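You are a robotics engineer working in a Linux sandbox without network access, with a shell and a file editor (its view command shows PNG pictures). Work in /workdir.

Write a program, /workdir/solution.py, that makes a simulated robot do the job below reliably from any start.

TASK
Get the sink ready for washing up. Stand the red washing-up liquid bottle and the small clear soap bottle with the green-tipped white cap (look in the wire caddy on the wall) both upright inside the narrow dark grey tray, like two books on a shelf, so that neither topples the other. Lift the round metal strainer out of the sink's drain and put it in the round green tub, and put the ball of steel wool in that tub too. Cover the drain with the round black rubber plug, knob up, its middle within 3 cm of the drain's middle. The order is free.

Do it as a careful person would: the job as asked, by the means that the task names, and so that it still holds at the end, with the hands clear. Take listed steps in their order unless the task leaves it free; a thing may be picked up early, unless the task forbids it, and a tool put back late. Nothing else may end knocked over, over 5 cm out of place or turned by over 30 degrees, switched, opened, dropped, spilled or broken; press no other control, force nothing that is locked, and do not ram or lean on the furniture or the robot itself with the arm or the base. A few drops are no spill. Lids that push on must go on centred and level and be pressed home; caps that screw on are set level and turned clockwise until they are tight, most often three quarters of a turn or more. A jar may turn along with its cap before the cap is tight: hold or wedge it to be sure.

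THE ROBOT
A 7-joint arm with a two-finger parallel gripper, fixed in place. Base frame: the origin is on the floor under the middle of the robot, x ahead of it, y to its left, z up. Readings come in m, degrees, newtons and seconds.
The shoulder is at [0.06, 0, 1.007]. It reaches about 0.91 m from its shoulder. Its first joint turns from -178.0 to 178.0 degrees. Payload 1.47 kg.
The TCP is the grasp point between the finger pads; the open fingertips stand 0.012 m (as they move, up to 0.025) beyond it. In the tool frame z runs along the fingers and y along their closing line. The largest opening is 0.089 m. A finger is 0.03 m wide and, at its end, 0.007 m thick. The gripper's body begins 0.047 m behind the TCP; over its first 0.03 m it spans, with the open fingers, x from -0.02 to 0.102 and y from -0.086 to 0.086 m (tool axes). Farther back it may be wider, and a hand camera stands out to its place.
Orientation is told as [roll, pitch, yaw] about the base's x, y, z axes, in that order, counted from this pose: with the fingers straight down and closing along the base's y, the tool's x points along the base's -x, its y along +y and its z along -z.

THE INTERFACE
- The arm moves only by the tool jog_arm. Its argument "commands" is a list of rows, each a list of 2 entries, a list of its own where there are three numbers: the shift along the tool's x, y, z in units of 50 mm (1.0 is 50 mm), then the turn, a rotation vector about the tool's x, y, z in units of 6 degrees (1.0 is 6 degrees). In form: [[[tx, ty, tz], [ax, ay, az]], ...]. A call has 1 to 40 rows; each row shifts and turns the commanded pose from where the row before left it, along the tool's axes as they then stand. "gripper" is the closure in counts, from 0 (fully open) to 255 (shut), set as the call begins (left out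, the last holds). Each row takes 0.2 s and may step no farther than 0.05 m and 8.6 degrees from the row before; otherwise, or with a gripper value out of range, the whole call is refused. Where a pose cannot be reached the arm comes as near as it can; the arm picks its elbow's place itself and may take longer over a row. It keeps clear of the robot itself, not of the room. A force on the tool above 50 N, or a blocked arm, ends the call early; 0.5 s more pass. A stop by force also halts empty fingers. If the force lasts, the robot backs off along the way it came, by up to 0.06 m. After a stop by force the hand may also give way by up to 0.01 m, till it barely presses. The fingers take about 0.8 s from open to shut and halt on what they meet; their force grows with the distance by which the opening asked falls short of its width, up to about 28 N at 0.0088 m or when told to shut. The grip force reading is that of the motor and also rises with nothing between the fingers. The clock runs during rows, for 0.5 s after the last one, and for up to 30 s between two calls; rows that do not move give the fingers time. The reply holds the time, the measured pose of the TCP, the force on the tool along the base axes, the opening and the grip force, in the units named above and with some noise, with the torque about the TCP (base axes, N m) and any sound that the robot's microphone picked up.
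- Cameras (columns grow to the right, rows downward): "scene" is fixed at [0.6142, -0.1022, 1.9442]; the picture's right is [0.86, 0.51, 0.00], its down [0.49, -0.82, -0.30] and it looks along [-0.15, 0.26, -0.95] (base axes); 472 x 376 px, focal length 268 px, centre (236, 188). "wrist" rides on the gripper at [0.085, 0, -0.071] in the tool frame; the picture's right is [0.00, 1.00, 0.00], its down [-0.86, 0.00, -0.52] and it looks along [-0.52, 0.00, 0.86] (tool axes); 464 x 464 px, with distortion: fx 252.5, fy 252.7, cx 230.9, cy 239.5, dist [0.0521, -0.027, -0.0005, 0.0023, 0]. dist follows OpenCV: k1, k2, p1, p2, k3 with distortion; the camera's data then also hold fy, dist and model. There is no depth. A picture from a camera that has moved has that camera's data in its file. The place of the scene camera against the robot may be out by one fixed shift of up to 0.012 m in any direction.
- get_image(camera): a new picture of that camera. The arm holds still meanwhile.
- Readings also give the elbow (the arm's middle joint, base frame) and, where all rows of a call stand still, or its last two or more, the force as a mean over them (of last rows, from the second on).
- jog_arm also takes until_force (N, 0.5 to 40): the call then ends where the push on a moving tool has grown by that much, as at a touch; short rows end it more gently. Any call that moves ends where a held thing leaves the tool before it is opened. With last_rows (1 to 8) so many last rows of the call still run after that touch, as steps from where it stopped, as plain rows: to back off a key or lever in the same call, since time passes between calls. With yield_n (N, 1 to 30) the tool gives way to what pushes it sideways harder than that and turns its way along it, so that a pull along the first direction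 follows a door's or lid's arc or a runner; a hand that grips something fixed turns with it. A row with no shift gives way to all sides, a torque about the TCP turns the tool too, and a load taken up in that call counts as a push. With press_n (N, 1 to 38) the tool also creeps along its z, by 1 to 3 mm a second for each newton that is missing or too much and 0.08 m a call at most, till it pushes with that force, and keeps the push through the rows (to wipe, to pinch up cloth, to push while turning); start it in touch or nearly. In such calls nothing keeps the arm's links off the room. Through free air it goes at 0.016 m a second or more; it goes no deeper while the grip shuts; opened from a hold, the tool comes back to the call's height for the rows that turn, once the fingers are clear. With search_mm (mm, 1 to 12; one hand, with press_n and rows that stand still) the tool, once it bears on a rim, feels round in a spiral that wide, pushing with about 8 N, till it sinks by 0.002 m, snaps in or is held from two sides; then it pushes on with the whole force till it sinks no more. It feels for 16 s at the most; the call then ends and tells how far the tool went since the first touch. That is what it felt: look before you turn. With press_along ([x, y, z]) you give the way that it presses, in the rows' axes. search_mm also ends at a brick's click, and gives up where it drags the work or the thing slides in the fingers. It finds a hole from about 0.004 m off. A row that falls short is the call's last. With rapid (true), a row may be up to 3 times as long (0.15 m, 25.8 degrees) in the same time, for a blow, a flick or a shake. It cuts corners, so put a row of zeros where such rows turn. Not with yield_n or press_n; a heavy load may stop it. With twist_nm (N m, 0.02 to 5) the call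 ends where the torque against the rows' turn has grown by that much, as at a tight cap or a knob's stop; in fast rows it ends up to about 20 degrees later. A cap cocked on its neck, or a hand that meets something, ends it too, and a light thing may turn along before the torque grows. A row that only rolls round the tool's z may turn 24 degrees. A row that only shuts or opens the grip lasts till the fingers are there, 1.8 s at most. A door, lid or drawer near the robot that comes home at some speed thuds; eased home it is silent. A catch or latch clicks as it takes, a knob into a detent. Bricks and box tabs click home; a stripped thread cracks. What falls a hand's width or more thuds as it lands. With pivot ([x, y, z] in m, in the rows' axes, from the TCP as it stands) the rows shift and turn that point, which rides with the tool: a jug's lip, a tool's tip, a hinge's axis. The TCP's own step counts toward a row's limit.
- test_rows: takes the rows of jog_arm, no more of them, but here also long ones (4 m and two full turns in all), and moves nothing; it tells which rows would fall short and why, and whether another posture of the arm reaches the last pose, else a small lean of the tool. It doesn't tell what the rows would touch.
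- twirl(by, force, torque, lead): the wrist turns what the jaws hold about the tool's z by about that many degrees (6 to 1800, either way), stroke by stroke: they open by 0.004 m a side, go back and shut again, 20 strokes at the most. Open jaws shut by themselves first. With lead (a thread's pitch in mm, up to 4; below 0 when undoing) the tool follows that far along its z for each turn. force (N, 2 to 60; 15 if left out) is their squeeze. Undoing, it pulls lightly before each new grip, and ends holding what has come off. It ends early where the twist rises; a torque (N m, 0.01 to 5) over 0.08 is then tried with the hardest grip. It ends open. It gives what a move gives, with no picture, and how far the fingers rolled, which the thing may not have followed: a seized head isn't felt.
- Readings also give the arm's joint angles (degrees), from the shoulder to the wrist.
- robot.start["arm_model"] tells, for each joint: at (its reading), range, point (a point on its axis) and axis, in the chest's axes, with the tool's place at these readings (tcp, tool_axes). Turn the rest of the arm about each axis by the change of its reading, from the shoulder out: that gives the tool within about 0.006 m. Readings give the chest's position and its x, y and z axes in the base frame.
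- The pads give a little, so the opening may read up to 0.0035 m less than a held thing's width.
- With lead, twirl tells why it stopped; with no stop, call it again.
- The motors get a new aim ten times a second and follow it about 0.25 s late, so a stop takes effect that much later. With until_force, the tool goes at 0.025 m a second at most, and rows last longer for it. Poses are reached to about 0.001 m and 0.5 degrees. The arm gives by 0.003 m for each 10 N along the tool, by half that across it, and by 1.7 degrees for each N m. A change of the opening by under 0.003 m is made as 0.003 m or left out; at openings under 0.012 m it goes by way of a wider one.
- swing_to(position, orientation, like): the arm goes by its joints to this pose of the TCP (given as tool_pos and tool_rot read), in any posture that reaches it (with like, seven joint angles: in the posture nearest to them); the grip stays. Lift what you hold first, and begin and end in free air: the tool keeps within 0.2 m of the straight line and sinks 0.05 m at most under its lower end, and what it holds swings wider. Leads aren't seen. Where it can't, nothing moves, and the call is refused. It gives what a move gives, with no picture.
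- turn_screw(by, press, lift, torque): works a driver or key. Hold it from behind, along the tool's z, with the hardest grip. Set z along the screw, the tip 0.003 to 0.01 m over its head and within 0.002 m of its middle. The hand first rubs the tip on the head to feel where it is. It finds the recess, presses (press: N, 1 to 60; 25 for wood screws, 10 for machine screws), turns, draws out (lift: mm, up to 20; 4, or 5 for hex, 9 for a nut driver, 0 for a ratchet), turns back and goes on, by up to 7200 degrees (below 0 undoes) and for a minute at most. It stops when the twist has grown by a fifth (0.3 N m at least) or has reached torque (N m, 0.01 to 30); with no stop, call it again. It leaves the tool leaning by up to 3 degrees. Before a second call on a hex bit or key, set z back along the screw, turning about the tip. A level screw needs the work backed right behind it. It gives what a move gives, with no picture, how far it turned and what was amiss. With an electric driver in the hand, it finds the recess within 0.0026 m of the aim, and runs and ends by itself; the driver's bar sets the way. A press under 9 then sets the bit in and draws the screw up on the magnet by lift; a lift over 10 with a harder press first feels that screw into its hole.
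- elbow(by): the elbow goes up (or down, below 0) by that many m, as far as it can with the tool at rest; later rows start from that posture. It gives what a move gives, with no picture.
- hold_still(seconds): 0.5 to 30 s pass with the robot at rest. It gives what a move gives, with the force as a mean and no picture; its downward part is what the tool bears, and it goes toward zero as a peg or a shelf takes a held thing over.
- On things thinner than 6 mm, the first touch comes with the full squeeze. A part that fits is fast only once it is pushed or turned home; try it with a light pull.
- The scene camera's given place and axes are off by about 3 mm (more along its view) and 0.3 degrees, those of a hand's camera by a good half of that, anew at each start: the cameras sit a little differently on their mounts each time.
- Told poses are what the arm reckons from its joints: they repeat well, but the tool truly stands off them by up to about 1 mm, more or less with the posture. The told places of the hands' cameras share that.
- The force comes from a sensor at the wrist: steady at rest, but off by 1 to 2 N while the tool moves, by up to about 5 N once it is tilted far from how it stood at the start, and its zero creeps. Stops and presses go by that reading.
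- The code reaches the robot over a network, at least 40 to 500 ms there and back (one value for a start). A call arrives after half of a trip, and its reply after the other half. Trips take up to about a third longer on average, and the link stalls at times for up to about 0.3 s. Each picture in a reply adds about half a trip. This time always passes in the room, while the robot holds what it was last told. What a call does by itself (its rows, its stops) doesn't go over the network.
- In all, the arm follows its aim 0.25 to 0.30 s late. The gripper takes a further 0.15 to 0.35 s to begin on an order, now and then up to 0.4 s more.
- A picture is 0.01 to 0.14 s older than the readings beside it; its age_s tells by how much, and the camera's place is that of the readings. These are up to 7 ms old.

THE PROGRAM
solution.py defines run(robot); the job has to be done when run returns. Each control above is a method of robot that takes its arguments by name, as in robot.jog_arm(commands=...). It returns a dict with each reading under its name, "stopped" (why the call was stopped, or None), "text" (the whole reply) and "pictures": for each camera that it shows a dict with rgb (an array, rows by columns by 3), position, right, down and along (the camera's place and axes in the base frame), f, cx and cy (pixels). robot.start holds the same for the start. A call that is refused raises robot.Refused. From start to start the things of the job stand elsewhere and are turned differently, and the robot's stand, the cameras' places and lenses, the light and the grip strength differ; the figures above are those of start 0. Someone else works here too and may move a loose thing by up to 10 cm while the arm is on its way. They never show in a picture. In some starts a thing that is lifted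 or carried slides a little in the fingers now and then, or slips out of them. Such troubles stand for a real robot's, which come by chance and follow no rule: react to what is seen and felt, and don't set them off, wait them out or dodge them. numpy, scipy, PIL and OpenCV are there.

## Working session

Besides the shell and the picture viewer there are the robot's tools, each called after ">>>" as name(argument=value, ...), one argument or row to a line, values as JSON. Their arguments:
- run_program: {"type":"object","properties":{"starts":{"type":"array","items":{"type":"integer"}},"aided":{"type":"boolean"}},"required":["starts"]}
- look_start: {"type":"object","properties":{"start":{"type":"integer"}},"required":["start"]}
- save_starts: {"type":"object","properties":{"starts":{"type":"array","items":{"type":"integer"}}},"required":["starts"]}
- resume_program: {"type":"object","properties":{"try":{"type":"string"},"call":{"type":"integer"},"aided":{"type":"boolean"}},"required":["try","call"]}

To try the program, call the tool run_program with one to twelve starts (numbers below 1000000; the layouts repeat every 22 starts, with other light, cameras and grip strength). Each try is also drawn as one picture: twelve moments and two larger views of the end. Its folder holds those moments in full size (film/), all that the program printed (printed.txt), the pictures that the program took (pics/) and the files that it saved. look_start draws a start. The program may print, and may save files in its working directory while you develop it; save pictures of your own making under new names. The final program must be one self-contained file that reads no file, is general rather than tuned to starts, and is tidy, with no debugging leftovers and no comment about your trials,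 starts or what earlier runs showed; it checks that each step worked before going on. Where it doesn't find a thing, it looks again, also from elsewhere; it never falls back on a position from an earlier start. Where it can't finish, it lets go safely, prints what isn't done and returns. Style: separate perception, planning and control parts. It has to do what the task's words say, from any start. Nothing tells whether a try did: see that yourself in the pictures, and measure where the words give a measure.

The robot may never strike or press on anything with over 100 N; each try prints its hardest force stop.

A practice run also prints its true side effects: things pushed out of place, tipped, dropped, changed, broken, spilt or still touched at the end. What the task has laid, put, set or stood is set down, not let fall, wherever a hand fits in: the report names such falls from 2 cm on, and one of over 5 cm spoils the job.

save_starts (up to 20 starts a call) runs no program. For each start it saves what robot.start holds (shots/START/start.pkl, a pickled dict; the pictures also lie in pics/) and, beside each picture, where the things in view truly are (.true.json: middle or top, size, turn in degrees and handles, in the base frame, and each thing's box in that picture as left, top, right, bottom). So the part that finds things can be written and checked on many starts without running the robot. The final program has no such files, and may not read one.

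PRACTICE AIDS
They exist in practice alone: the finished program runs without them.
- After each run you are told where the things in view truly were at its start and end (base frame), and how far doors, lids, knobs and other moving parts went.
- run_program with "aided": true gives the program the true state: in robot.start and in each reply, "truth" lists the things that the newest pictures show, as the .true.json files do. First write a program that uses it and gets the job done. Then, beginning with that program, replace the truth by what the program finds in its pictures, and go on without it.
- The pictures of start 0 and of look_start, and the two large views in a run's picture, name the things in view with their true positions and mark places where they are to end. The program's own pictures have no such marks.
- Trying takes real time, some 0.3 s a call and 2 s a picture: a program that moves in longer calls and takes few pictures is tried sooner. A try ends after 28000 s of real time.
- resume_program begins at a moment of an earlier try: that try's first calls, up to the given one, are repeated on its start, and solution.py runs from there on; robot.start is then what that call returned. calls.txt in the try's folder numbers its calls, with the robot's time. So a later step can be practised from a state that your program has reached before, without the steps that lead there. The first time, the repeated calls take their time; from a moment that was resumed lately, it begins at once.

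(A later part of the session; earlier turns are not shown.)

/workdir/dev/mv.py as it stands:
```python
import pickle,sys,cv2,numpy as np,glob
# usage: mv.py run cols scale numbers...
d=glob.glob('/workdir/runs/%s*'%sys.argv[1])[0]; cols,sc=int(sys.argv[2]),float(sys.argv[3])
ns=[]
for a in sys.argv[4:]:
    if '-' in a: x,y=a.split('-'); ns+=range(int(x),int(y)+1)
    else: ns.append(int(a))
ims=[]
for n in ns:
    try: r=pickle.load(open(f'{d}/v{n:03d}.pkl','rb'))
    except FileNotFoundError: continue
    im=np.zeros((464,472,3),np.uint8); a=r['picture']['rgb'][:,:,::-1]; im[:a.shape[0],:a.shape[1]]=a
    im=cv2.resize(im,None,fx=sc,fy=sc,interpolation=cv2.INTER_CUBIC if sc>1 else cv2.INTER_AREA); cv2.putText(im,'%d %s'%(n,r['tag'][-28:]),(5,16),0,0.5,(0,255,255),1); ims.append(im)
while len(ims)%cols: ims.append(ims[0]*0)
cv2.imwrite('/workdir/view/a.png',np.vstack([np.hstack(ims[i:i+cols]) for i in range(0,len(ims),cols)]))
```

>>> run_program(
  starts=[0,2,3,4,6,10,15,17],
  aided=true,
)

```text
start 0: the program ran to its end; ended at 328 s after 213 calls; force stops 0; side effects: none; picture: runs/008_start0/film.png
truly, at the start (base frame, m): washing-up liquid bottle middle [0.597, -0.158, 0.921], turned 51.0 degrees; door tray top [0.648, 0.053, 0.824], turned -58.0 degrees; dish soap bottle middle [0.497, 0.647, 0.995], turned -84.0 degrees; drain strainer middle [0.389, 0.456, 0.629], turned -45.0 degrees; small plastic tub middle [0.772, -0.182, 0.852], turned -46.0 degrees; steel scourer middle [0.82, -0.042, 0.835], turned -45.0 degrees; sink plug middle [0.514, -0.056, 0.835], turned -74.0 degrees; plug hole top [0.389, 0.456, 0.654], turned -45.0 degrees; cap of the red washing-up liquid bottle middle [0.597, -0.158, 1.018], turned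 51.0 degrees; storage tray middle [0.648, 0.053, 0.861], turned -58.0 degrees
truly, at the end (base frame, m): washing-up liquid bottle middle [0.62, 0.089, 0.925], turned 125.0 degrees; door tray top [0.648, 0.053, 0.824], turned -58.0 degrees; dish soap bottle middle [0.674, 0.009, 0.875], turned 126.0 degrees; drain strainer middle [0.759, -0.178, 0.851], turned -114.0 degrees; small plastic tub middle [0.772, -0.182, 0.852], turned -46.0 degrees; steel scourer middle [0.802, -0.19, 0.839], turned -17.0 degrees; sink plug middle [0.387, 0.457, 0.669], turned -14.0 degrees; plug hole top [0.389, 0.456, 0.654], turned -45.0 degrees; cap of the red washing-up liquid bottle middle [0.62, 0.089, 1.022], turned 125.0 degrees; soap bottle cap middle [0.674, 0.009, 0.932], turned 126.0 degrees; storage tray middle [0.648, 0.053, 0.861], turned -58.0 degrees; wire utensil holder middle [0.809, 0.212, 0.935], turned -45.0 degrees; swivel spout middle [0.588, 0.367, 0.958], turned to 41.0 degrees (shut 41.0, open 0.0)
truly, parts that move: swivel spout turns from 41 (shut) to 0 (open) degrees: 41 at the start, 41 to 41 on the way, 41 at the end; mixer lever turns from 0 (shut) to 24 (open) degrees: -0 at the start, -0 to -0 on the way, -0 at the end; filter tap knob turns from 0 (shut) to 90 (open) degrees: -0 at the start, -0 to -0 on the way, -0 at the end; hot-cold swing of the mixer lever turns from 41 (shut) to -41 (open) degrees: 41 at the start, 41 to 41 on the way, 41 at the end; top drawer of the right unit slides from 0 (shut) to 455 (open) mm: 0 at the start, 0 to 0 on the way, 0 at the end

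start 2: the program ran to its end; ended at 267 s after 139 calls; force stops 0; side effects: none; picture: runs/008_start2/film.png
truly, at the start (base frame, m): washing-up liquid bottle middle [0.357, -0.571, 0.921], turned 89.0 degrees; door tray top [0.475, -0.449, 0.824], turned 114.0 degrees; dish soap bottle middle [0.745, 0.05, 0.995], turned -90.0 degrees; drain strainer middle [0.547, -0.003, 0.629], turned -90.0 degrees; small plastic tub middle [0.317, -0.722, 0.852], turned -18.0 degrees; steel scourer middle [0.5, -0.66, 0.835], turned -90.0 degrees; sink plug middle [0.316, -0.446, 0.835], turned -85.0 degrees; plug hole top [0.547, -0.003, 0.654], turned -90.0 degrees; cap of the red washing-up liquid bottle middle [0.357, -0.571, 1.018], turned 89.0 degrees; rubber band end middle [0.629, -0.234, 0.985]; rubber band middle [0.666, -0.17, 1.026]; microfibre towel middle [0.73, -0.277, 1.189], its own corners [[0.743, -0.221, 1.033], [0.744, -0.33, 1.072], [0.718, -0.318, 1.079], [0.717, -0.247, 1.063]], 6% lying open; rubber band middle [0.669, -0.167, 1.025]; swivel spout middle [0.626, -0.207, 0.958], turned to 41.0 degrees (shut 41.0, open 0.0); rubber band middle [0.674, -0.163, 1.025]; rubber band middle [0.677, -0.16, 1.025]
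truly, at the end (base frame, m): washing-up liquid bottle middle [0.46, -0.407, 0.925], turned 112.0 degrees; door tray top [0.475, -0.449, 0.824], turned 114.0 degrees; dish soap bottle middle [0.493, -0.492, 0.875], turned 111.0 degrees; drain strainer middle [0.315, -0.719, 0.851], turned -160.0 degrees; small plastic tub middle [0.317, -0.724, 0.852], turned -18.0 degrees; steel scourer middle [0.329, -0.759, 0.839], turned -93.0 degrees; sink plug middle [0.549, -0.005, 0.669], turned -24.0 degrees; plug hole top [0.547, -0.003, 0.654], turned -90.0 degrees; cap of the red washing-up liquid bottle middle [0.46, -0.407, 1.022], turned 112.0 degrees; soap bottle cap middle [0.493, -0.492, 0.932], turned 111.0 degrees; storage tray middle [0.475, -0.449, 0.861], turned 114.0 degrees; wire utensil holder middle [0.672, -0.472, 0.935], turned -90.0 degrees; swivel spout middle [0.626, -0.207, 0.958], turned to 41.0 degrees (shut 41.0, open 0.0); microfibre towel middle [0.73, -0.277, 1.189], its own corners [[0.743, -0.221, 1.033], [0.744, -0.33, 1.072], [0.718, -0.318, 1.079], [0.717, -0.247, 1.063]], 6% lying open
truly, parts that move: swivel spout turns from 41 (shut) to 0 (open) degrees: 41 at the start, 41 to 41 on the way, 41 at the end; filter tap knob turns from 0 (shut) to 90 (open) degrees: -0 at the start, -0 to -0 on the way, -0 at the end; mixer lever turns from 0 (shut) to 24 (open) degrees: -0 at the start, -0 to -0 on the way, -0 at the end; hot-cold swing of the mixer lever turns from 41 (shut) to -41 (open) degrees: 41 at the start, 41 to 41 on the way, 41 at the end; top drawer of the right unit slides from 0 (shut) to 455 (open) mm: 0 at the start, 0 to 0 on the way, 0 at the end

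start 3: the program ran to its end; ended at 320 s after 152 calls; force stops 0; side effects: none; picture: runs/008_start3/film.png
truly, at the start (base frame, m): washing-up liquid bottle middle [0.28, -0.569, 0.921], turned -32.0 degrees; door tray top [0.51, -0.423, 0.824], turned -93.0 degrees; dish soap bottle middle [0.757, 0.039, 0.995], turned 1.0 degrees; drain strainer middle [0.547, -0.003, 0.629], turned -90.0 degrees; small plastic tub middle [0.291, -0.721, 0.852], turned 0.0 degrees; steel scourer middle [0.476, -0.702, 0.835], turned 0.0 degrees; sink plug middle [0.28, -0.402, 0.835], turned 80.0 degrees; plug hole top [0.547, -0.003, 0.654], turned -90.0 degrees; cap of the red washing-up liquid bottle middle [0.28, -0.569, 1.018], turned -32.0 degrees
truly, at the end (base frame, m): washing-up liquid bottle middle [0.515, -0.376, 0.925], turned 91.0 degrees; door tray top [0.51, -0.423, 0.824], turned -93.0 degrees; dish soap bottle middle [0.508, -0.47, 0.875], turned -88.0 degrees; drain strainer middle [0.292, -0.712, 0.851], turned -146.0 degrees; small plastic tub middle [0.291, -0.721, 0.852], turned 0.0 degrees; steel scourer middle [0.309, -0.751, 0.839], turned 6.0 degrees; sink plug middle [0.55, -0.001, 0.669], turned 135.0 degrees; plug hole top [0.547, -0.003, 0.654], turned -90.0 degrees; cap of the red washing-up liquid bottle middle [0.515, -0.376, 1.022], turned 91.0 degrees; soap bottle cap middle [0.508, -0.47, 0.932], turned -88.0 degrees; storage tray middle [0.51, -0.423, 0.861], turned -93.0 degrees; wire utensil holder middle [0.672, -0.472, 0.935], turned -90.0 degrees; swivel spout middle [0.626, -0.207, 0.958], turned to 41.0 degrees (shut 41.0, open 0.0); microfibre towel middle [0.73, -0.277, 1.189], its own corners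 [[0.743, -0.221, 1.033], [0.744, -0.33, 1.072], [0.718, -0.318, 1.079], [0.717, -0.247, 1.063]], 6% lying open
truly, parts that move: swivel spout turns from 41 (shut) to 0 (open) degrees: 41 at the start, 41 to 41 on the way, 41 at the end; filter tap knob turns from 0 (shut) to 90 (open) degrees: -0 at the start, -0 to -0 on the way, -0 at the end; mixer lever turns from 0 (shut) to 24 (open) degrees: -0 at the start, -0 to -0 on the way, -0 at the end; hot-cold swing of the mixer lever turns from 41 (shut) to -41 (open) degrees: 41 at the start, 41 to 41 on the way, 41 at the end; top drawer of the right unit slides from 0 (shut) to 455 (open) mm: 0 at the start, 0 to 0 on the way, 0 at the end

start 4: the program ran to its end; ended at 240 s after 125 calls; force stops 0; side effects: none; picture: runs/008_start4/film.png
truly, at the start (base frame, m): washing-up liquid bottle middle [0.329, -0.487, 0.921], turned 12.0 degrees; door tray top [0.578, -0.382, 0.824], turned -83.0 degrees; dish soap bottle middle [0.815, 0.098, 0.995], turned 82.0 degrees; drain strainer middle [0.597, 0.047, 0.629], turned -90.0 degrees; small plastic tub middle [0.43, -0.69, 0.852], turned -90.0 degrees; steel scourer middle [0.55, -0.61, 0.835], turned -90.0 degrees; sink plug middle [0.425, -0.355, 0.835], turned 76.0 degrees; plug hole top [0.597, 0.047, 0.654], turned -90.0 degrees; rubber band middle [0.716, -0.12, 1.026]; rubber band end middle [0.679, -0.184, 0.985]; rubber band middle [0.719, -0.117, 1.025]; swivel spout middle [0.676, -0.157, 0.958], turned to 41.0 degrees (shut 41.0, open 0.0); rubber band middle [0.724, -0.113, 1.025]; rubber band middle [0.727, -0.11, 1.025]; rubber band middle [0.73, -0.107, 1.025]; rubber band middle [0.733, -0.105, 1.024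]
truly, at the end (base frame, m): washing-up liquid bottle middle [0.578, -0.429, 0.925], turned 95.0 degrees; door tray top [0.578, -0.382, 0.824], turned -83.0 degrees; dish soap bottle middle [0.573, -0.335, 0.875], turned 99.0 degrees; drain strainer middle [0.423, -0.677, 0.855], turned -151.0 degrees; small plastic tub middle [0.432, -0.693, 0.852], turned -90.0 degrees; steel scourer middle [0.452, -0.726, 0.839], turned -76.0 degrees; sink plug middle [0.6, 0.048, 0.669], turned 127.0 degrees; plug hole top [0.597, 0.047, 0.654], turned -90.0 degrees; cap of the red washing-up liquid bottle middle [0.578, -0.429, 1.022], turned 95.0 degrees; soap bottle cap middle [0.573, -0.335, 0.932], turned 99.0 degrees; storage tray middle [0.578, -0.382, 0.861], turned -83.0 degrees; wire utensil holder middle [0.722, -0.422, 0.935], turned -90.0 degrees; swivel spout middle [0.676, -0.157, 0.958], turned to 41.0 degrees (shut 41.0, open 0.0); microfibre towel middle [0.78, -0.227, 1.189], its own corners [[0.793, -0.171, 1.033], [0.794, -0.28, 1.072], [0.768, -0.268, 1.079], [0.767, -0.197, 1.063]], 6% lying open
truly, parts that move: swivel spout turns from 41 (shut) to 0 (open) degrees: 41 at the start, 41 to 41 on the way, 41 at the end; filter tap knob turns from 0 (shut) to 90 (open) degrees: -0 at the start, -0 to -0 on the way, -0 at the end; mixer lever turns from 0 (shut) to 24 (open) degrees: -0 at the start, -0 to -0 on the way, -0 at the end; top drawer of the right unit slides from 0 (shut) to 455 (open) mm: 0 at the start, 0 to 0 on the way, 0 at the end

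start 6: the program ran to its end; ended at 51 s after 32 calls; force stops 0; side effects: none; picture: runs/008_start6/film.png
truly, at the start (base frame, m): washing-up liquid bottle middle [0.298, -0.538, 0.921], turned 20.0 degrees; door tray top [0.531, -0.489, 0.824], turned 91.0 degrees; dish soap bottle middle [0.745, 0.05, 0.995], turned -90.0 degrees; drain strainer middle [0.547, -0.003, 0.629], turned -90.0 degrees; small plastic tub middle [0.355, -0.754, 0.852], turned 111.0 degrees; steel scourer middle [0.5, -0.66, 0.835], turned -90.0 degrees; sink plug middle [0.365, -0.388, 0.835], turned 166.0 degrees; plug hole top [0.547, -0.003, 0.654], turned -90.0 degrees; rubber band middle [0.666, -0.17, 1.026]; mixer lever middle [0.7, -0.14, 1.071], turned to -0.0 degrees (shut 0.0, open 24.0); rubber band middle [0.669, -0.167, 1.025]; rubber band middle [0.674, -0.163, 1.025]; rubber band middle [0.677, -0.16, 1.025]; rubber band middle [0.68, -0.157, 1.025]; rubber band middle [0.683, -0.155, 1.024]; hot-cold swing of the mixer lever middle [0.71, -0.131, 1.051], turned to 41.0 degrees (shut 41.0, open -41.0)
truly, at the end (base frame, m): washing-up liquid bottle middle [0.298, -0.538, 0.921], turned 20.0 degrees; door tray top [0.531, -0.489, 0.824], turned 91.0 degrees; dish soap bottle middle [0.745, 0.05, 0.995], turned -90.0 degrees; drain strainer middle [0.547, -0.003, 0.629], turned -90.0 degrees; small plastic tub middle [0.355, -0.754, 0.852], turned 111.0 degrees; steel scourer middle [0.5, -0.66, 0.835], turned -90.0 degrees; sink plug middle [0.365, -0.388, 0.835], turned 166.0 degrees; plug hole top [0.547, -0.003, 0.654], turned -90.0 degrees; filter tap knob middle [0.668, 0.241, 0.856], turned to -0.0 degrees (shut 0.0, open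 90.0); soap dish middle [0.717, 0.181, 0.83], turned -90.0 degrees; drip tray middle [0.754, 0.126, 0.922], turned -90.0 degrees; dish sponge middle [0.754, 0.161, 0.958]; scouring pad middle [0.754, 0.188, 0.98]; soap bottle cap middle [0.745, 0.05, 1.051], turned -90.0 degrees; swivel spout middle [0.626, -0.207, 0.958], turned to 41.0 degrees (shut 41.0, open 0.0); rubber band middle [0.674, -0.163, 1.025]
truly, parts that move: mixer lever turns from 0 (shut) to 24 (open) degrees: -0 at the start, -0 to -0 on the way, -0 at the end; hot-cold swing of the mixer lever turns from 41 (shut) to -41 (open) degrees: 41 at the start, 41 to 41 on the way, 41 at the end; swivel spout turns from 41 (shut) to 0 (open) degrees: 41 at the start, 41 to 41 on the way, 41 at the end; filter tap knob turns from 0 (shut) to 90 (open) degrees: -0 at the start, -0 to -0 on the way, -0 at the end
EXC ", line 1235, in search
    raise Setback(f"the {name} isn't to be seen")
<run_path>.Setback: the soap isn't to be seen

start 10: the program ran to its end; ended at 278 s after 164 calls; force stops 0; side effects: none; picture: runs/008_start10/film.png
truly, at the start (base frame, m): washing-up liquid bottle middle [0.292, -0.423, 0.921], turned 1.0 degrees; door tray top [0.527, -0.318, 0.824], turned -88.0 degrees; dish soap bottle middle [0.754, 0.181, 0.995], turned -16.0 degrees; drain strainer middle [0.547, 0.147, 0.629], turned -90.0 degrees; small plastic tub middle [0.29, -0.576, 0.852], turned 154.0 degrees; steel scourer middle [0.492, -0.619, 0.835], turned 95.0 degrees; sink plug middle [0.265, -0.287, 0.835], turned 94.0 degrees; plug hole top [0.547, 0.147, 0.654], turned -90.0 degrees; rubber band middle [0.666, -0.02, 1.026]; rubber band middle [0.669, -0.017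, 1.025]; rubber band middle [0.674, -0.013, 1.025]; rubber band middle [0.677, -0.01, 1.025]; mixer lever middle [0.7, 0.01, 1.071], turned to -0.0 degrees (shut 0.0, open 24.0); rubber band middle [0.68, -0.007, 1.025]; rubber band end middle [0.629, -0.084, 0.985]; rubber band middle [0.683, -0.005, 1.024]
truly, at the end (base frame, m): washing-up liquid bottle middle [0.522, -0.275, 0.925], turned 93.0 degrees; door tray top [0.527, -0.318, 0.824], turned -88.0 degrees; dish soap bottle middle [0.53, -0.367, 0.875], turned -80.0 degrees; drain strainer middle [0.288, -0.575, 0.867], turned -171.0 degrees; small plastic tub middle [0.29, -0.577, 0.852], turned 154.0 degrees; steel scourer middle [0.294, -0.588, 0.839], turned 91.0 degrees; sink plug middle [0.55, 0.147, 0.669], turned 166.0 degrees; plug hole top [0.547, 0.147, 0.654], turned -90.0 degrees; cap of the red washing-up liquid bottle middle [0.522, -0.275, 1.022], turned 93.0 degrees; soap bottle cap middle [0.53, -0.367, 0.932], turned -80.0 degrees; storage tray middle [0.527, -0.318, 0.861], turned -88.0 degrees; wire utensil holder middle [0.672, -0.322, 0.935], turned -90.0 degrees; swivel spout middle [0.626, -0.057, 0.958], turned to 41.0 degrees (shut 41.0, open 0.0)
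truly, parts that move: mixer lever turns from 0 (shut) to 24 (open) degrees: -0 at the start, -0 to -0 on the way, -0 at the end; swivel spout turns from 41 (shut) to 0 (open) degrees: 41 at the start, 41 to 41 on the way, 41 at the end; filter tap knob turns from 0 (shut) to 90 (open) degrees: -0 at the start, -0 to -0 on the way, -0 at the end; hot-cold swing of the mixer lever turns from 41 (shut) to -41 (open) degrees: 41 at the start, 41 to 41 on the way, 41 at the end; top drawer of the right unit slides from 0 (shut) to 455 (open) mm: 0 at the start, 0 to 0 on the way, 0 at the end

start 15: the program ran to its end; ended at 373 s after 181 calls; force stops 0; side effects: none; picture: runs/008_start15/film.png
truly, at the start (base frame, m): washing-up liquid bottle middle [0.365, -0.519, 0.921], turned 79.0 degrees; door tray top [0.608, -0.4, 0.824], turned -65.0 degrees; dish soap bottle middle [0.852, 0.113, 0.995], turned 20.0 degrees; drain strainer middle [0.647, 0.047, 0.629], turned -90.0 degrees; small plastic tub middle [0.451, -0.701, 0.852], turned -62.0 degrees; steel scourer middle [0.6, -0.61, 0.835], turned -90.0 degrees; sink plug middle [0.406, -0.327, 0.836], turned 12.0 degrees; plug hole top [0.647, 0.047, 0.654], turned -90.0 degrees
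truly, at the end (base frame, m): washing-up liquid bottle middle [0.589, -0.359, 0.925], turned 113.0 degrees; door tray top [0.608, -0.4, 0.824], turned -65.0 degrees; dish soap bottle middle [0.63, -0.446, 0.875], turned -65.0 degrees; drain strainer middle [0.452, -0.699, 0.837], turned 164.0 degrees; small plastic tub middle [0.451, -0.701, 0.852], turned -62.0 degrees; steel scourer middle [0.504, -0.539, 0.835], turned -75.0 degrees; sink plug middle [0.648, 0.048, 0.669], turned 60.0 degrees; plug hole top [0.647, 0.047, 0.654], turned -90.0 degrees; cap of the red washing-up liquid bottle middle [0.589, -0.359, 1.022], turned 113.0 degrees; soap bottle cap middle [0.63, -0.446, 0.932], turned -65.0 degrees; storage tray middle [0.608, -0.4, 0.861], turned -65.0 degrees; wire utensil holder middle [0.772, -0.422, 0.935], turned -90.0 degrees; swivel spout middle [0.726, -0.157, 0.958], turned to 41.0 degrees (shut 41.0, open 0.0)
truly, parts that move: swivel spout turns from 41 (shut) to 0 (open) degrees: 41 at the start, 41 to 41 on the way, 41 at the end; filter tap knob turns from 0 (shut) to 90 (open) degrees: -0 at the start, -0 to -0 on the way, -0 at the end; mixer lever turns from 0 (shut) to 24 (open) degrees: -0 at the start, -0 to -0 on the way, -0 at the end; hot-cold swing of the mixer lever turns from 41 (shut) to -41 (open) degrees: 41 at the start, 41 to 41 on the way, 41 at the end; top drawer of the right unit slides from 0 (shut) to 455 (open) mm: 0 at the start, 0 to 0 on the way, 0 at the end

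start 17: the program ran to its end; ended at 236 s after 121 calls; force stops 0; side effects: none; picture: runs/008_start17/film.png
truly, at the start (base frame, m): washing-up liquid bottle middle [0.383, -0.544, 0.921], turned 5.0 degrees; door tray top [0.52, -0.43, 0.824], turned -90.0 degrees; dish soap bottle middle [0.795, 0.1, 0.995], turned -90.0 degrees; drain strainer middle [0.597, 0.047, 0.629], turned -90.0 degrees; small plastic tub middle [0.337, -0.704, 0.852], turned -99.0 degrees; steel scourer middle [0.55, -0.61, 0.835], turned -90.0 degrees; sink plug middle [0.392, -0.391, 0.835], turned 172.0 degrees; plug hole top [0.597, 0.047, 0.654], turned -90.0 degrees
truly, at the end (base frame, m): washing-up liquid bottle middle [0.524, -0.472, 0.925], turned 94.0 degrees; door tray top [0.52, -0.43, 0.824], turned -90.0 degrees; dish soap bottle middle [0.518, -0.382, 0.875], turned -88.0 degrees; drain strainer middle [0.345, -0.699, 0.837], turned -163.0 degrees; small plastic tub middle [0.337, -0.704, 0.852], turned -99.0 degrees; steel scourer middle [0.581, -0.683, 0.835], turned -88.0 degrees; sink plug middle [0.6, 0.048, 0.669], turned -135.0 degrees; plug hole top [0.597, 0.047, 0.654], turned -90.0 degrees; cap of the red washing-up liquid bottle middle [0.524, -0.472, 1.022], turned 94.0 degrees; soap bottle cap middle [0.518, -0.382, 0.932], turned -88.0 degrees; storage tray middle [0.52, -0.43, 0.861], turned -90.0 degrees; wire utensil holder middle [0.722, -0.422, 0.935], turned -90.0 degrees; swivel spout middle [0.676, -0.157, 0.958], turned to 41.0 degrees (shut 41.0, open 0.0)
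truly, parts that move: swivel spout turns from 41 (shut) to 0 (open) degrees: 41 at the start, 41 to 41 on the way, 41 at the end; mixer lever turns from 0 (shut) to 24 (open) degrees: -0 at the start, -0 to -0 on the way, -0 at the end; hot-cold swing of the mixer lever turns from 41 (shut) to -41 (open) degrees: 41 at the start, 41 to 41 on the way, 41 at the end; top drawer of the right unit slides from 0 (shut) to 455 (open) mm: 0 at the start, 0 to 0 on the way, 0 at the end
```

```bash
cd /workdir/runs; for d in 008*; do echo "== $d"; grep -v "pic \|find \|picked\|placed\|searched\|TOUCH\|jog_arm.*  $" $d/log.txt | cut -c1-200; done
```

```text
== 008_start0
   7.0 room err -2.9 0.9 0.0 yaw 0.1
  13.6 soap err -2.4 3.2 -0.5 yaw -4.0
  18.0 order ('soap', 'wool', 'red', 'strainer', 'plug') -1 cpu 3.8
  52.9 lined soap az -109 lean 48 held err 2.5 -1.0 -0.8 yaw -3.7 truetilt 1 tilt 0.1
  64.9 lowered True -0.1 mm
  94.5 lined wool az -59 lean 17 held err 1.4 0.9 -0.2 truetilt 8 tilt 8.0
 101.5 lowered True 2.5 mm
 128.0 lined red az -7 lean 24 held err 0.0 3.3 -1.7 yaw -1.7 tilt 0.7
 140.9 lowered True -1.3 mm
 173.2 SETBACK in line_up the tub isn't where it was
 173.2 SETBACK in place the tub isn't where it was
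 182.6 lowered True -0.5 mm
 187.0 PARKED
 206.3 lined strainer az -59 lean 15 held err -0.6 1.0 -0.5 tilt 0.2
 210.9 lowered True 27.6 mm
 213.2    TRUTH strainer [0.763, -0.18, 0.866] -> [0.759, -0.178, 0.851] yaw -118.0 -114.0 tilt 33
 242.8 SETBACK in pick the strainer doesn't stay put
 264.4 SETBACK in pick the strainer doesn't stay put
 286.3 SETBACK in pick the strainer doesn't stay put
 312.8 lined plug az 9 lean 8 held err -2.0 -0.7 0.1 tilt 0.2
 318.9 lowered True -1.2 mm
 327.7 END cpu 21
== 008_start10
   5.2 room err 1.1 -0.5 0.0 yaw -0.1
  12.7 soap err 0.5 -1.5 -0.5 yaw -8.0
  16.7 order ('soap', 'red', 'wool', 'strainer', 'plug') -1 cpu 4.0
  50.2 lined soap az -39 lean 48 held err -0.8 1.0 -0.1 yaw -8.0 truetilt 1 tilt 0.1
  62.8 lowered True -0.5 mm
  85.3    jog_arm [0.2926, -0.4197, 1.0675] w 0.0 F [0.1, -0.3, -0.3]  stopped in row 6: the held thing left the tool; the commanded pose is now the measured one
  85.3 SETBACK in pick the red slipped
  86.3    swing_to [0.2926, -0.4197, 1.0671] w 0.0 F [0.2, -0.1, -0.3]  the held thing left the tool; the commanded pose is now the measured one
  93.5    REFUSED swing_to it found no way there; nothing moved
  95.7    REFUSED swing_to it found no way there; nothing moved
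  96.9    REFUSED swing_to it found no way there; nothing moved
 128.8 lined red az -1 lean 24 held err 0.4 -0.6 -0.8 yaw -1.7 tilt 0.8
 140.8 lowered True -0.8 mm
 171.7 lined wool az -68 lean 17 held err -0.6 0.5 0.8 truetilt 38 tilt 37.7
 178.9 lowered True 6.2 mm
 181.1    TRUTH wool [0.298, -0.598, 0.846] -> [0.294, -0.587, 0.839] yaw 87.0 91.0 tilt 0
 212.5 lined strainer az -68 lean 10 held err -0.8 0.1 1.4 tilt 0.1
 217.6 lowered True 29.8 mm
 232.7    TRUTH plug [0.265, -0.287, 0.835] -> [0.286, -0.34, 0.835] yaw 94.0 94.0 tilt 0
 241.6 SETBACK in pick the fingers missed the plug
 263.1 lined plug az 17 lean 8 held err -0.2 -0.1 0.1 tilt 0.1
 269.4 lowered True -1.1 mm
 277.7 END cpu 15
== 008_start15
   5.3 room err 0.8 1.9 0.0 yaw 0.3
  15.3 soap err 0.7 2.2 -0.5 yaw 0.0
  20.1 order ('soap', 'red', 'wool', 'strainer', 'plug') -1 cpu 3.8
  56.7 lined soap az -57 lean 48 held err 1.1 -0.4 0.4 yaw 0.4 truetilt 1 tilt 0.1
  70.2 lowered True -0.7 mm
 101.1 lined red az -37 lean 26 held err 1.3 -0.0 0.4 yaw 2.7 tilt 1.1
 114.5 lowered True 0.4 mm
 141.8 SETBACK in line_up the wool can't be set down
 141.8 SETBACK in place the wool can't be set down
 149.1 lowered True 7.9 mm
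 151.6    TRUTH wool [0.502, -0.54, 0.84] -> [0.499, -0.535, 0.835] yaw -75.0 -75.0 tilt 0
 153.9 PARKED
 173.8 SETBACK in line_up the wool can't be set down
 173.8 SETBACK in place the wool can't be set down
 181.5 lowered True 4.5 mm
 186.5 PARKED
 206.0 SETBACK in line_up the wool can't be set down
 206.0 SETBACK in place the wool can't be set down
 213.3 lowered True 5.1 mm
 218.2 PARKED
 237.5 SETBACK in line_up the wool can't be set down
 237.5 SETBACK in place the wool can't be set down
 244.8 lowered True 4.3 mm
 249.7 PARKED
 268.6 SETBACK in line_up the wool can't be set down
 268.6 SETBACK in place the wool can't be set down
 275.8 lowered True 5.2 mm
 278.6    TRUTH wool [0.505, -0.543, 0.838] -> [0.504, -0.539, 0.835] yaw -74.0 -75.0 tilt 0
 281.1 PARKED
 314.2 lined strainer az -61 lean 25 held err 0.9 -1.5 -0.5 truetilt 1 tilt 0.0
 323.5 lowered True -1.8 mm
 354.4 lined plug az 4 lean 8 held err 0.4 0.3 -0.9 truetilt 1 tilt 0.2
 362.4 lowered True -1.1 mm
 372.5 END cpu 18
== 008_start17
   5.2 room err -0.5 1.1 0.0 yaw 0.3
  14.4 soap err 0.6 0.6 -0.5 yaw -2.0
  19.2 order ('soap', 'wool', 'red', 'strainer', 'plug') 1 cpu 3.6
  52.0 lined soap az 19 lean 48 held err -0.5 0.3 -0.0 yaw -2.1 tilt 0.1
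  64.8 lowered True -0.3 mm
  83.4    TRUTH wool [0.55, -0.61, 0.835] -> [0.581, -0.683, 0.835] yaw -90.0 -88.0 tilt 0
  93.3 SETBACK in pick the fingers missed the wool
  96.5 SETBACK in pick the wool can't be reached
  99.6 SETBACK in pick the wool can't be reached
 102.3 SETBACK in pick the wool can't be reached
 105.1 SETBACK in pick the wool can't be reached
 130.6 lined red az -1 lean 27 held err -4.1 0.0 1.4 yaw -4.0 tilt 2.6
 144.0 lowered True 2.3 mm
 146.5    TRUTH red [0.52, -0.474, 0.926] -> [0.524, -0.472, 0.925] yaw 94.0 94.0 tilt 0
 179.5 lined strainer az -69 lean 15 held err -0.4 1.2 -1.4 tilt 0.1
 188.8 lowered True -1.7 mm
 191.3    TRUTH strainer [0.337, -0.702, 0.837] -> [0.345, -0.7, 0.837] yaw -163.0 -163.0 tilt 0
 218.5 lined plug az 5 lean 8 held err -2.5 -0.7 -0.3 tilt 0.1
 225.4 lowered True -0.9 mm
 235.2 END cpu 15
== 008_start2
   5.4 room err 2.1 -1.7 0.0 yaw -0.1
  14.6 soap err 2.9 0.2 -0.5 yaw 2.0
  19.5 order ('soap', 'red', 'wool', 'strainer', 'plug') -1 cpu 3.6
  59.8 lined soap az -115 lean 48 held err -1.0 -0.7 0.3 yaw 2.4 tilt 0.1
  73.1 lowered True -0.4 mm
 102.8 lined red az -39 lean 25 held err -3.6 -1.7 0.3 yaw 0.8 tilt 1.1
 116.2 lowered True 0.9 mm
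 139.4    TRUTH wool [0.5, -0.66, 0.835] -> [0.498, -0.665, 0.836] yaw -90.0 -85.0 tilt 5
 148.6 lined wool az -70 lean 24 held err -0.6 5.0 1.4 truetilt 13 tilt 1.4
 155.8 lowered True 8.5 mm
 195.2 lined strainer az -70 lean 15 held err -0.1 0.8 -0.5 tilt 0.1
 201.3    TRUTH wool [0.326, -0.753, 0.839] -> [0.329, -0.759, 0.839] yaw -93.0 -93.0 tilt 0
 202.8 lowered True 11.1 mm
 249.3 lined plug az -0 lean 8 held err -0.3 0.8 0.5 tilt 0.2
 256.2 lowered True -0.9 mm
 266.3 END cpu 12
== 008_start3
   6.2 room err 1.8 2.2 0.0 yaw 0.2
  17.3 soap err 1.2 1.4 -0.5 yaw -5.0
  23.1 order ('soap', 'red', 'wool', 'strainer', 'plug') -1 cpu 3.6
  60.9 lined soap az -46 lean 48 held err 1.1 -0.2 -1.2 yaw -4.7 tilt 0.2
  75.4 lowered True -0.1 mm
 111.5 lined red az -6 lean 27 held err -1.7 -0.4 3.7 yaw -2.6 truetilt 1 tilt 2.2
 126.0 lowered True 3.6 mm
 162.7 lined wool az -72 lean 24 held err -0.4 -0.6 0.0 truetilt 17 tilt 16.9
 171.6 lowered True 4.0 mm
 174.2    TRUTH wool [0.3, -0.743, 0.843] -> [0.3, -0.737, 0.839] yaw 17.0 14.0 tilt 0
 212.6 lined strainer az -57 lean 15 held err -0.3 -0.8 0.2 tilt 0.0
 218.2 lowered True 28.5 mm
 220.8    TRUTH strainer [0.289, -0.715, 0.867] -> [0.292, -0.712, 0.851] yaw -147.0 -146.0 tilt 33
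 220.8    TRUTH wool [0.3, -0.738, 0.839] -> [0.309, -0.751, 0.839] yaw 14.0 6.0 tilt 0
 237.8    TRUTH plug [0.28, -0.402, 0.835] -> [0.338, -0.394, 0.835] yaw 80.0 81.0 tilt 0
 248.4 SETBACK in pick the fingers missed the plug
 274.6 lined plug az -0 lean 8 held err -0.7 0.5 0.7 tilt 0.3
 282.6 lowered True -0.6 mm
 319.5 END cpu 13
== 008_start4
   5.1 room err 2.4 1.0 0.0 yaw 0.4
  13.5 soap err 3.2 0.2 -0.5 yaw -2.0
  18.4 order ('soap', 'red', 'wool', 'strainer', 'plug') 1 cpu 3.8
  56.8 lined soap az 44 lean 42 held err 2.2 0.3 -0.7 yaw -2.4 tilt 0.1
  70.3 lowered True -0.9 mm
  99.2 lined red az 2 lean 24 held err 2.8 -0.3 -0.9 yaw 0.9 tilt 1.0
 111.6 lowered True -2.0 mm
 143.7 lined wool az -62 lean 30 held err 0.4 0.1 0.0 truetilt 5 tilt 4.8
 152.2 lowered True -1.6 mm
 189.8 lined strainer az -47 lean 20 held err 1.9 -1.1 -0.9 tilt 0.3
 195.3    TRUTH tub [0.43, -0.689, 0.852] -> [0.432, -0.693, 0.852] yaw -90.0 -90.0 tilt 0
 195.3    TRUTH wool [0.444, -0.718, 0.839] -> [0.451, -0.726, 0.839] yaw -72.0 -75.0 tilt 0
 195.3 lowered True 15.8 mm
 223.4 lined plug az 5 lean 8 held err -0.7 0.1 -0.3 tilt 0.2
 230.9 lowered True -0.9 mm
 240.1 END cpu 12
== 008_start6
   5.1 room err 1.8 1.4 0.0 yaw 0.3
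  50.5 SETBACK in search the soap isn't to be seen
  50.5 EXC Traceback (most recent call last):
  File "solution.py", line 1491, in run
    try: job.run()
         ~~~~~~~^^
  File "solution.py", line 1408, in run
    self.search("soap")
    ~~~~~~~~~~~^^^^^^^^
  File "solution.py", line 1471, in _g
    try: r=f(self,*a,**k)
           ~^^^^^^^^^^^^^
  File "solution.py", line 1235, in search
    raise Setback(f"the {name} isn't to be seen")
<run_path>.Setback: the soap isn't to be seen

  50.5 END cpu 5
```

```bash
cd /workdir/runs; grep -B5 -A7 "TRUTH plug" 008_start10/log.txt | cut -c1-150; echo; grep -B4 -A5 "TRUTH wool" 008_start17/log.txt | head -12| cut -c1-150; echo; grep -B3 -A22 "SETBACK in pick the red" 008_start10/log.txt | cut -c1-130; echo; grep -B5 "SETBACK in line_up the tub" 008_start0/log.txt | cut -c1-150; grep -A14 "TRUTH strainer" 008_start0/log.txt | cut -c1-150; head -12 008_start6/log.txt | tail -6; cd ..; python3 dev/mv.py 008_start6 4 0.9 1-4; cp view/a.png view/b.png; grep -h "pic" runs/008_start0/log.txt | sed -n 21,32p
```

```text
 224.1     find tray 0.04 sup 0.50 vis 0.62 err 12.1 -0.9 -0.0 yaw -2.1
 224.1     find tub 0.04 sup 0.46 vis 1.00 err -1.3 1.1 -0.0
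 224.1     find plug 0.04 sup 0.84 vis 0.42 err -0.9 0.7 0.5
 227.9   pic 35 pick/hover
 227.9     find plug 0.04 sup 0.78 vis 1.00 err -0.7 -0.2 0.5
 232.7    TRUTH plug [0.265, -0.287, 0.835] -> [0.286, -0.34, 0.835] yaw 94.0 94.0 tilt 0
 237.6    jog_arm [0.2648, -0.2878, 0.8589] w 0.0 F [0.3, -0.4, -0.1]  
 241.6 SETBACK in pick the fingers missed the plug
 244.3   pic 36 pick/hover
 244.3     find plug 0.04 sup 0.00 vis 1.00 err -26.3 52.7 0.5
 244.3     find plug 0.24 sup 0.93 vis 1.00 err -1.1 -1.3 0.5
 245.6   pic 37 pick/hover
 245.6     find plug 0.04 sup 0.91 vis 1.00 err -1.2 -0.3 0.5

  72.8     find plug 0.04 sup 0.93 vis 0.76 err -1.2 3.1 0.5
  72.8     find wool 0.04 sup 0.72 vis 1.00 err -2.9 5.0 -0.0
  78.3   pic 12 pick/hover
  78.3     find wool 0.04 sup 0.76 vis 1.00 err -0.4 3.3 -0.0
  83.4    TRUTH wool [0.55, -0.61, 0.835] -> [0.581, -0.683, 0.835] yaw -90.0 -88.0 tilt 0
  89.1    jog_arm [0.5485, -0.6021, 0.8495] w 0.0 F [0.1, -0.2, 0.1]  
  93.3 SETBACK in pick the fingers missed the wool
  96.5   pic 13 pick/hover
  96.5     find wool 0.04 sup 0.00 vis 1.00 err -31.4 76.3 -0.0
  96.5     find wool 0.24 sup 0.69 vis 1.00 err 1.7 2.1 -0.0

  73.8     find red 0.04 sup 0.75 vis 0.82 err 0.1 0.2 0.5 yaw 1.4
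  83.2    jog_arm [0.2926, -0.42, 1.0375] w 0.0304 F [0.2, -0.2, -0.2]  
  85.3    jog_arm [0.2926, -0.4197, 1.0675] w 0.0 F [0.1, -0.3, -0.3]  stopped in row 6: the held thing left the tool; the command
  85.3 SETBACK in pick the red slipped
  85.3   pic 13 recover
  85.3   pic 14 recover
  86.3    swing_to [0.2926, -0.4197, 1.0671] w 0.0 F [0.2, -0.1, -0.3]  the held thing left the tool; the commanded pose is now th
  88.1   pic 15 search/look_at
  88.1     find red 0.45 sup 0.21 vis 0.88 err 87.7 -365.6 0.5 yaw -28.6
  93.5   pic 16 search/look_at
  93.5     find red 0.30 none
  93.5    REFUSED swing_to it found no way there; nothing moved
  95.7    REFUSED swing_to it found no way there; nothing moved
  96.9    REFUSED swing_to it found no way there; nothing moved
  99.4   pic 17 search/look_at
  99.4     find red 0.45 sup 0.18 vis 0.75 err 0.2 -332.8 0.5 yaw -68.0
 102.5   pic 18 search/look_at
 102.5     find red 0.30 none
 107.8   pic 19 search/look_at
 107.8     find red 0.45 sup 0.97 vis 0.90 err -0.4 -0.6 0.5 yaw 2.2
 107.8 searched red
 113.5   pic 20 pick/hover
 113.5     find red 0.04 sup 0.76 vis 0.82 err -0.0 -0.2 0.5 yaw 0.5
 123.1    jog_arm [0.2926, -0.4203, 1.0374] w 0.0304 F [0.1, 0.0, 0.0]  
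 124.9 picked red cpu 0.4
 127.5   pic 21 place/line_up

 162.9    jog_arm [0.3848, 0.4554, 0.6486] w 0.0076 F [1.9, -0.3, -0.2]  
 166.1 picked strainer cpu 0.4
 173.2   pic 23 place/line_up
 173.2     find tub 0.04 sup 0.43 vis 0.52 err -2.5 2.4 -0.0
 173.2     find tub 0.24 sup 0.48 vis 0.51 err -0.1 2.9 -0.0
 173.2 SETBACK in line_up the tub isn't where it was
 213.2    TRUTH strainer [0.763, -0.18, 0.866] -> [0.759, -0.178, 0.851] yaw -118.0 -114.0 tilt 33
 215.4   pic 28 place/release
 215.4     find strainer 0.04 sup 0.37 vis 1.00 err -21.8 6.6 -13.0 truetilt 33
 215.4     find strainer 0.24 sup 0.22 vis 1.00 err 46.7 16.9 -13.0 truetilt 33
 215.4 placed strainer cpu 0.5
 220.4   pic 29 search/look_at
 220.4     find strainer 0.04 sup 0.57 vis 1.00 err -372.7 634.4 -222.0 truetilt 33
 220.4 searched strainer
 224.7   pic 30 pick/hover
 224.7     find strainer 0.04 sup 0.03 vis 1.00 err -366.0 651.0 -222.0 truetilt 33
 224.7     find strainer 0.24 sup 0.03 vis 1.00 err -366.0 651.0 -222.0 truetilt 33
 226.7   pic 31 pick/hover/search/look_at
 226.7     find strainer 0.04 sup 0.58 vis 1.00 err -372.7 634.4 -222.0 truetilt 33
 226.7 searched strainer
 228.6   pic 32 pick/hover
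   5.1 room err 1.8 1.4 0.0 yaw 0.3
   7.2   pic 2 search/look_at
   7.2     find soap 0.09 sup 0.11 vis 1.00 err -28.1 149.0 -0.5 yaw -90.0
  10.2   pic 3 search/look_at
  10.2     find soap 0.45 none
  12.7   pic 4 search/look_at
 125.9   pic 18 place/line_up
 128.0   pic 19 place/line_up
 145.5   pic 20 place/release
 147.3   pic 21 survey/look_at
 153.6   pic 22 pick/hover
 166.1 picked strainer cpu 0.4
 173.2   pic 23 place/line_up
 187.0   pic 24 recover/park/release
 190.4   pic 25 pick/hover
 203.3 picked strainer cpu 0.3
 204.8   pic 26 place/line_up
 206.3   pic 27 place/line_up
```

View /workdir/view/b.png

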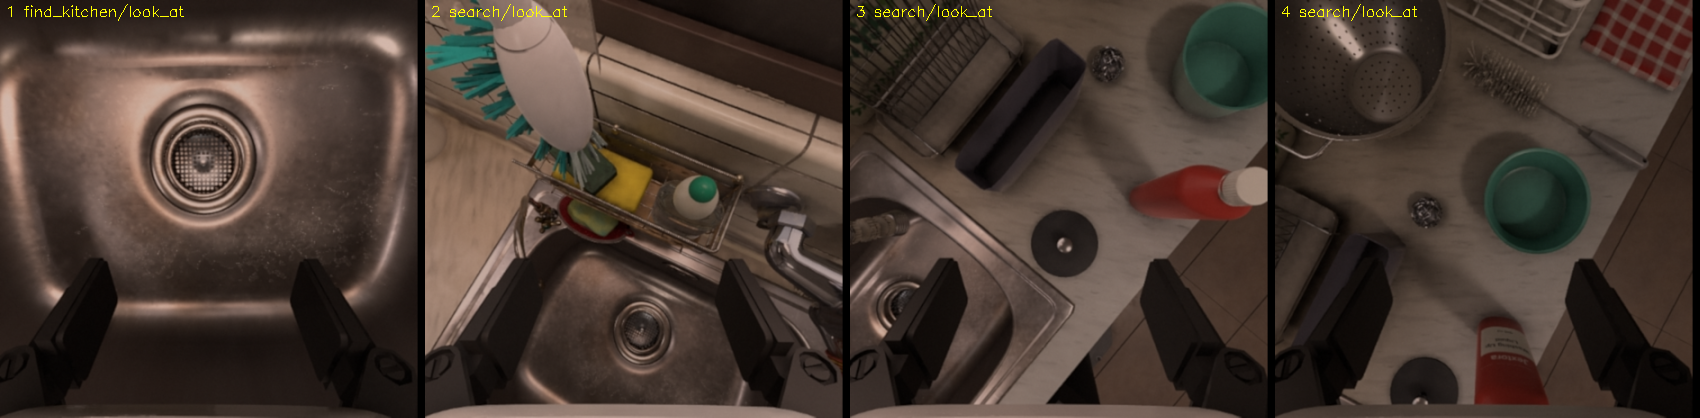

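```bash
cd /workdir; python3 dev/mv.py 008_start0 4 0.9 23 26 28 29; cp view/a.png view/b.png; python3 dev/mv.py 008_start10 4 0.9 13 14 15 17 30 31 33 34; python3 -c "
import cv2,numpy as np
cv2.imwrite('view/a.png',np.vstack([cv2.imread('view/b.png'),cv2.imread('view/a.png')]))"
```

```text
(no output)
```

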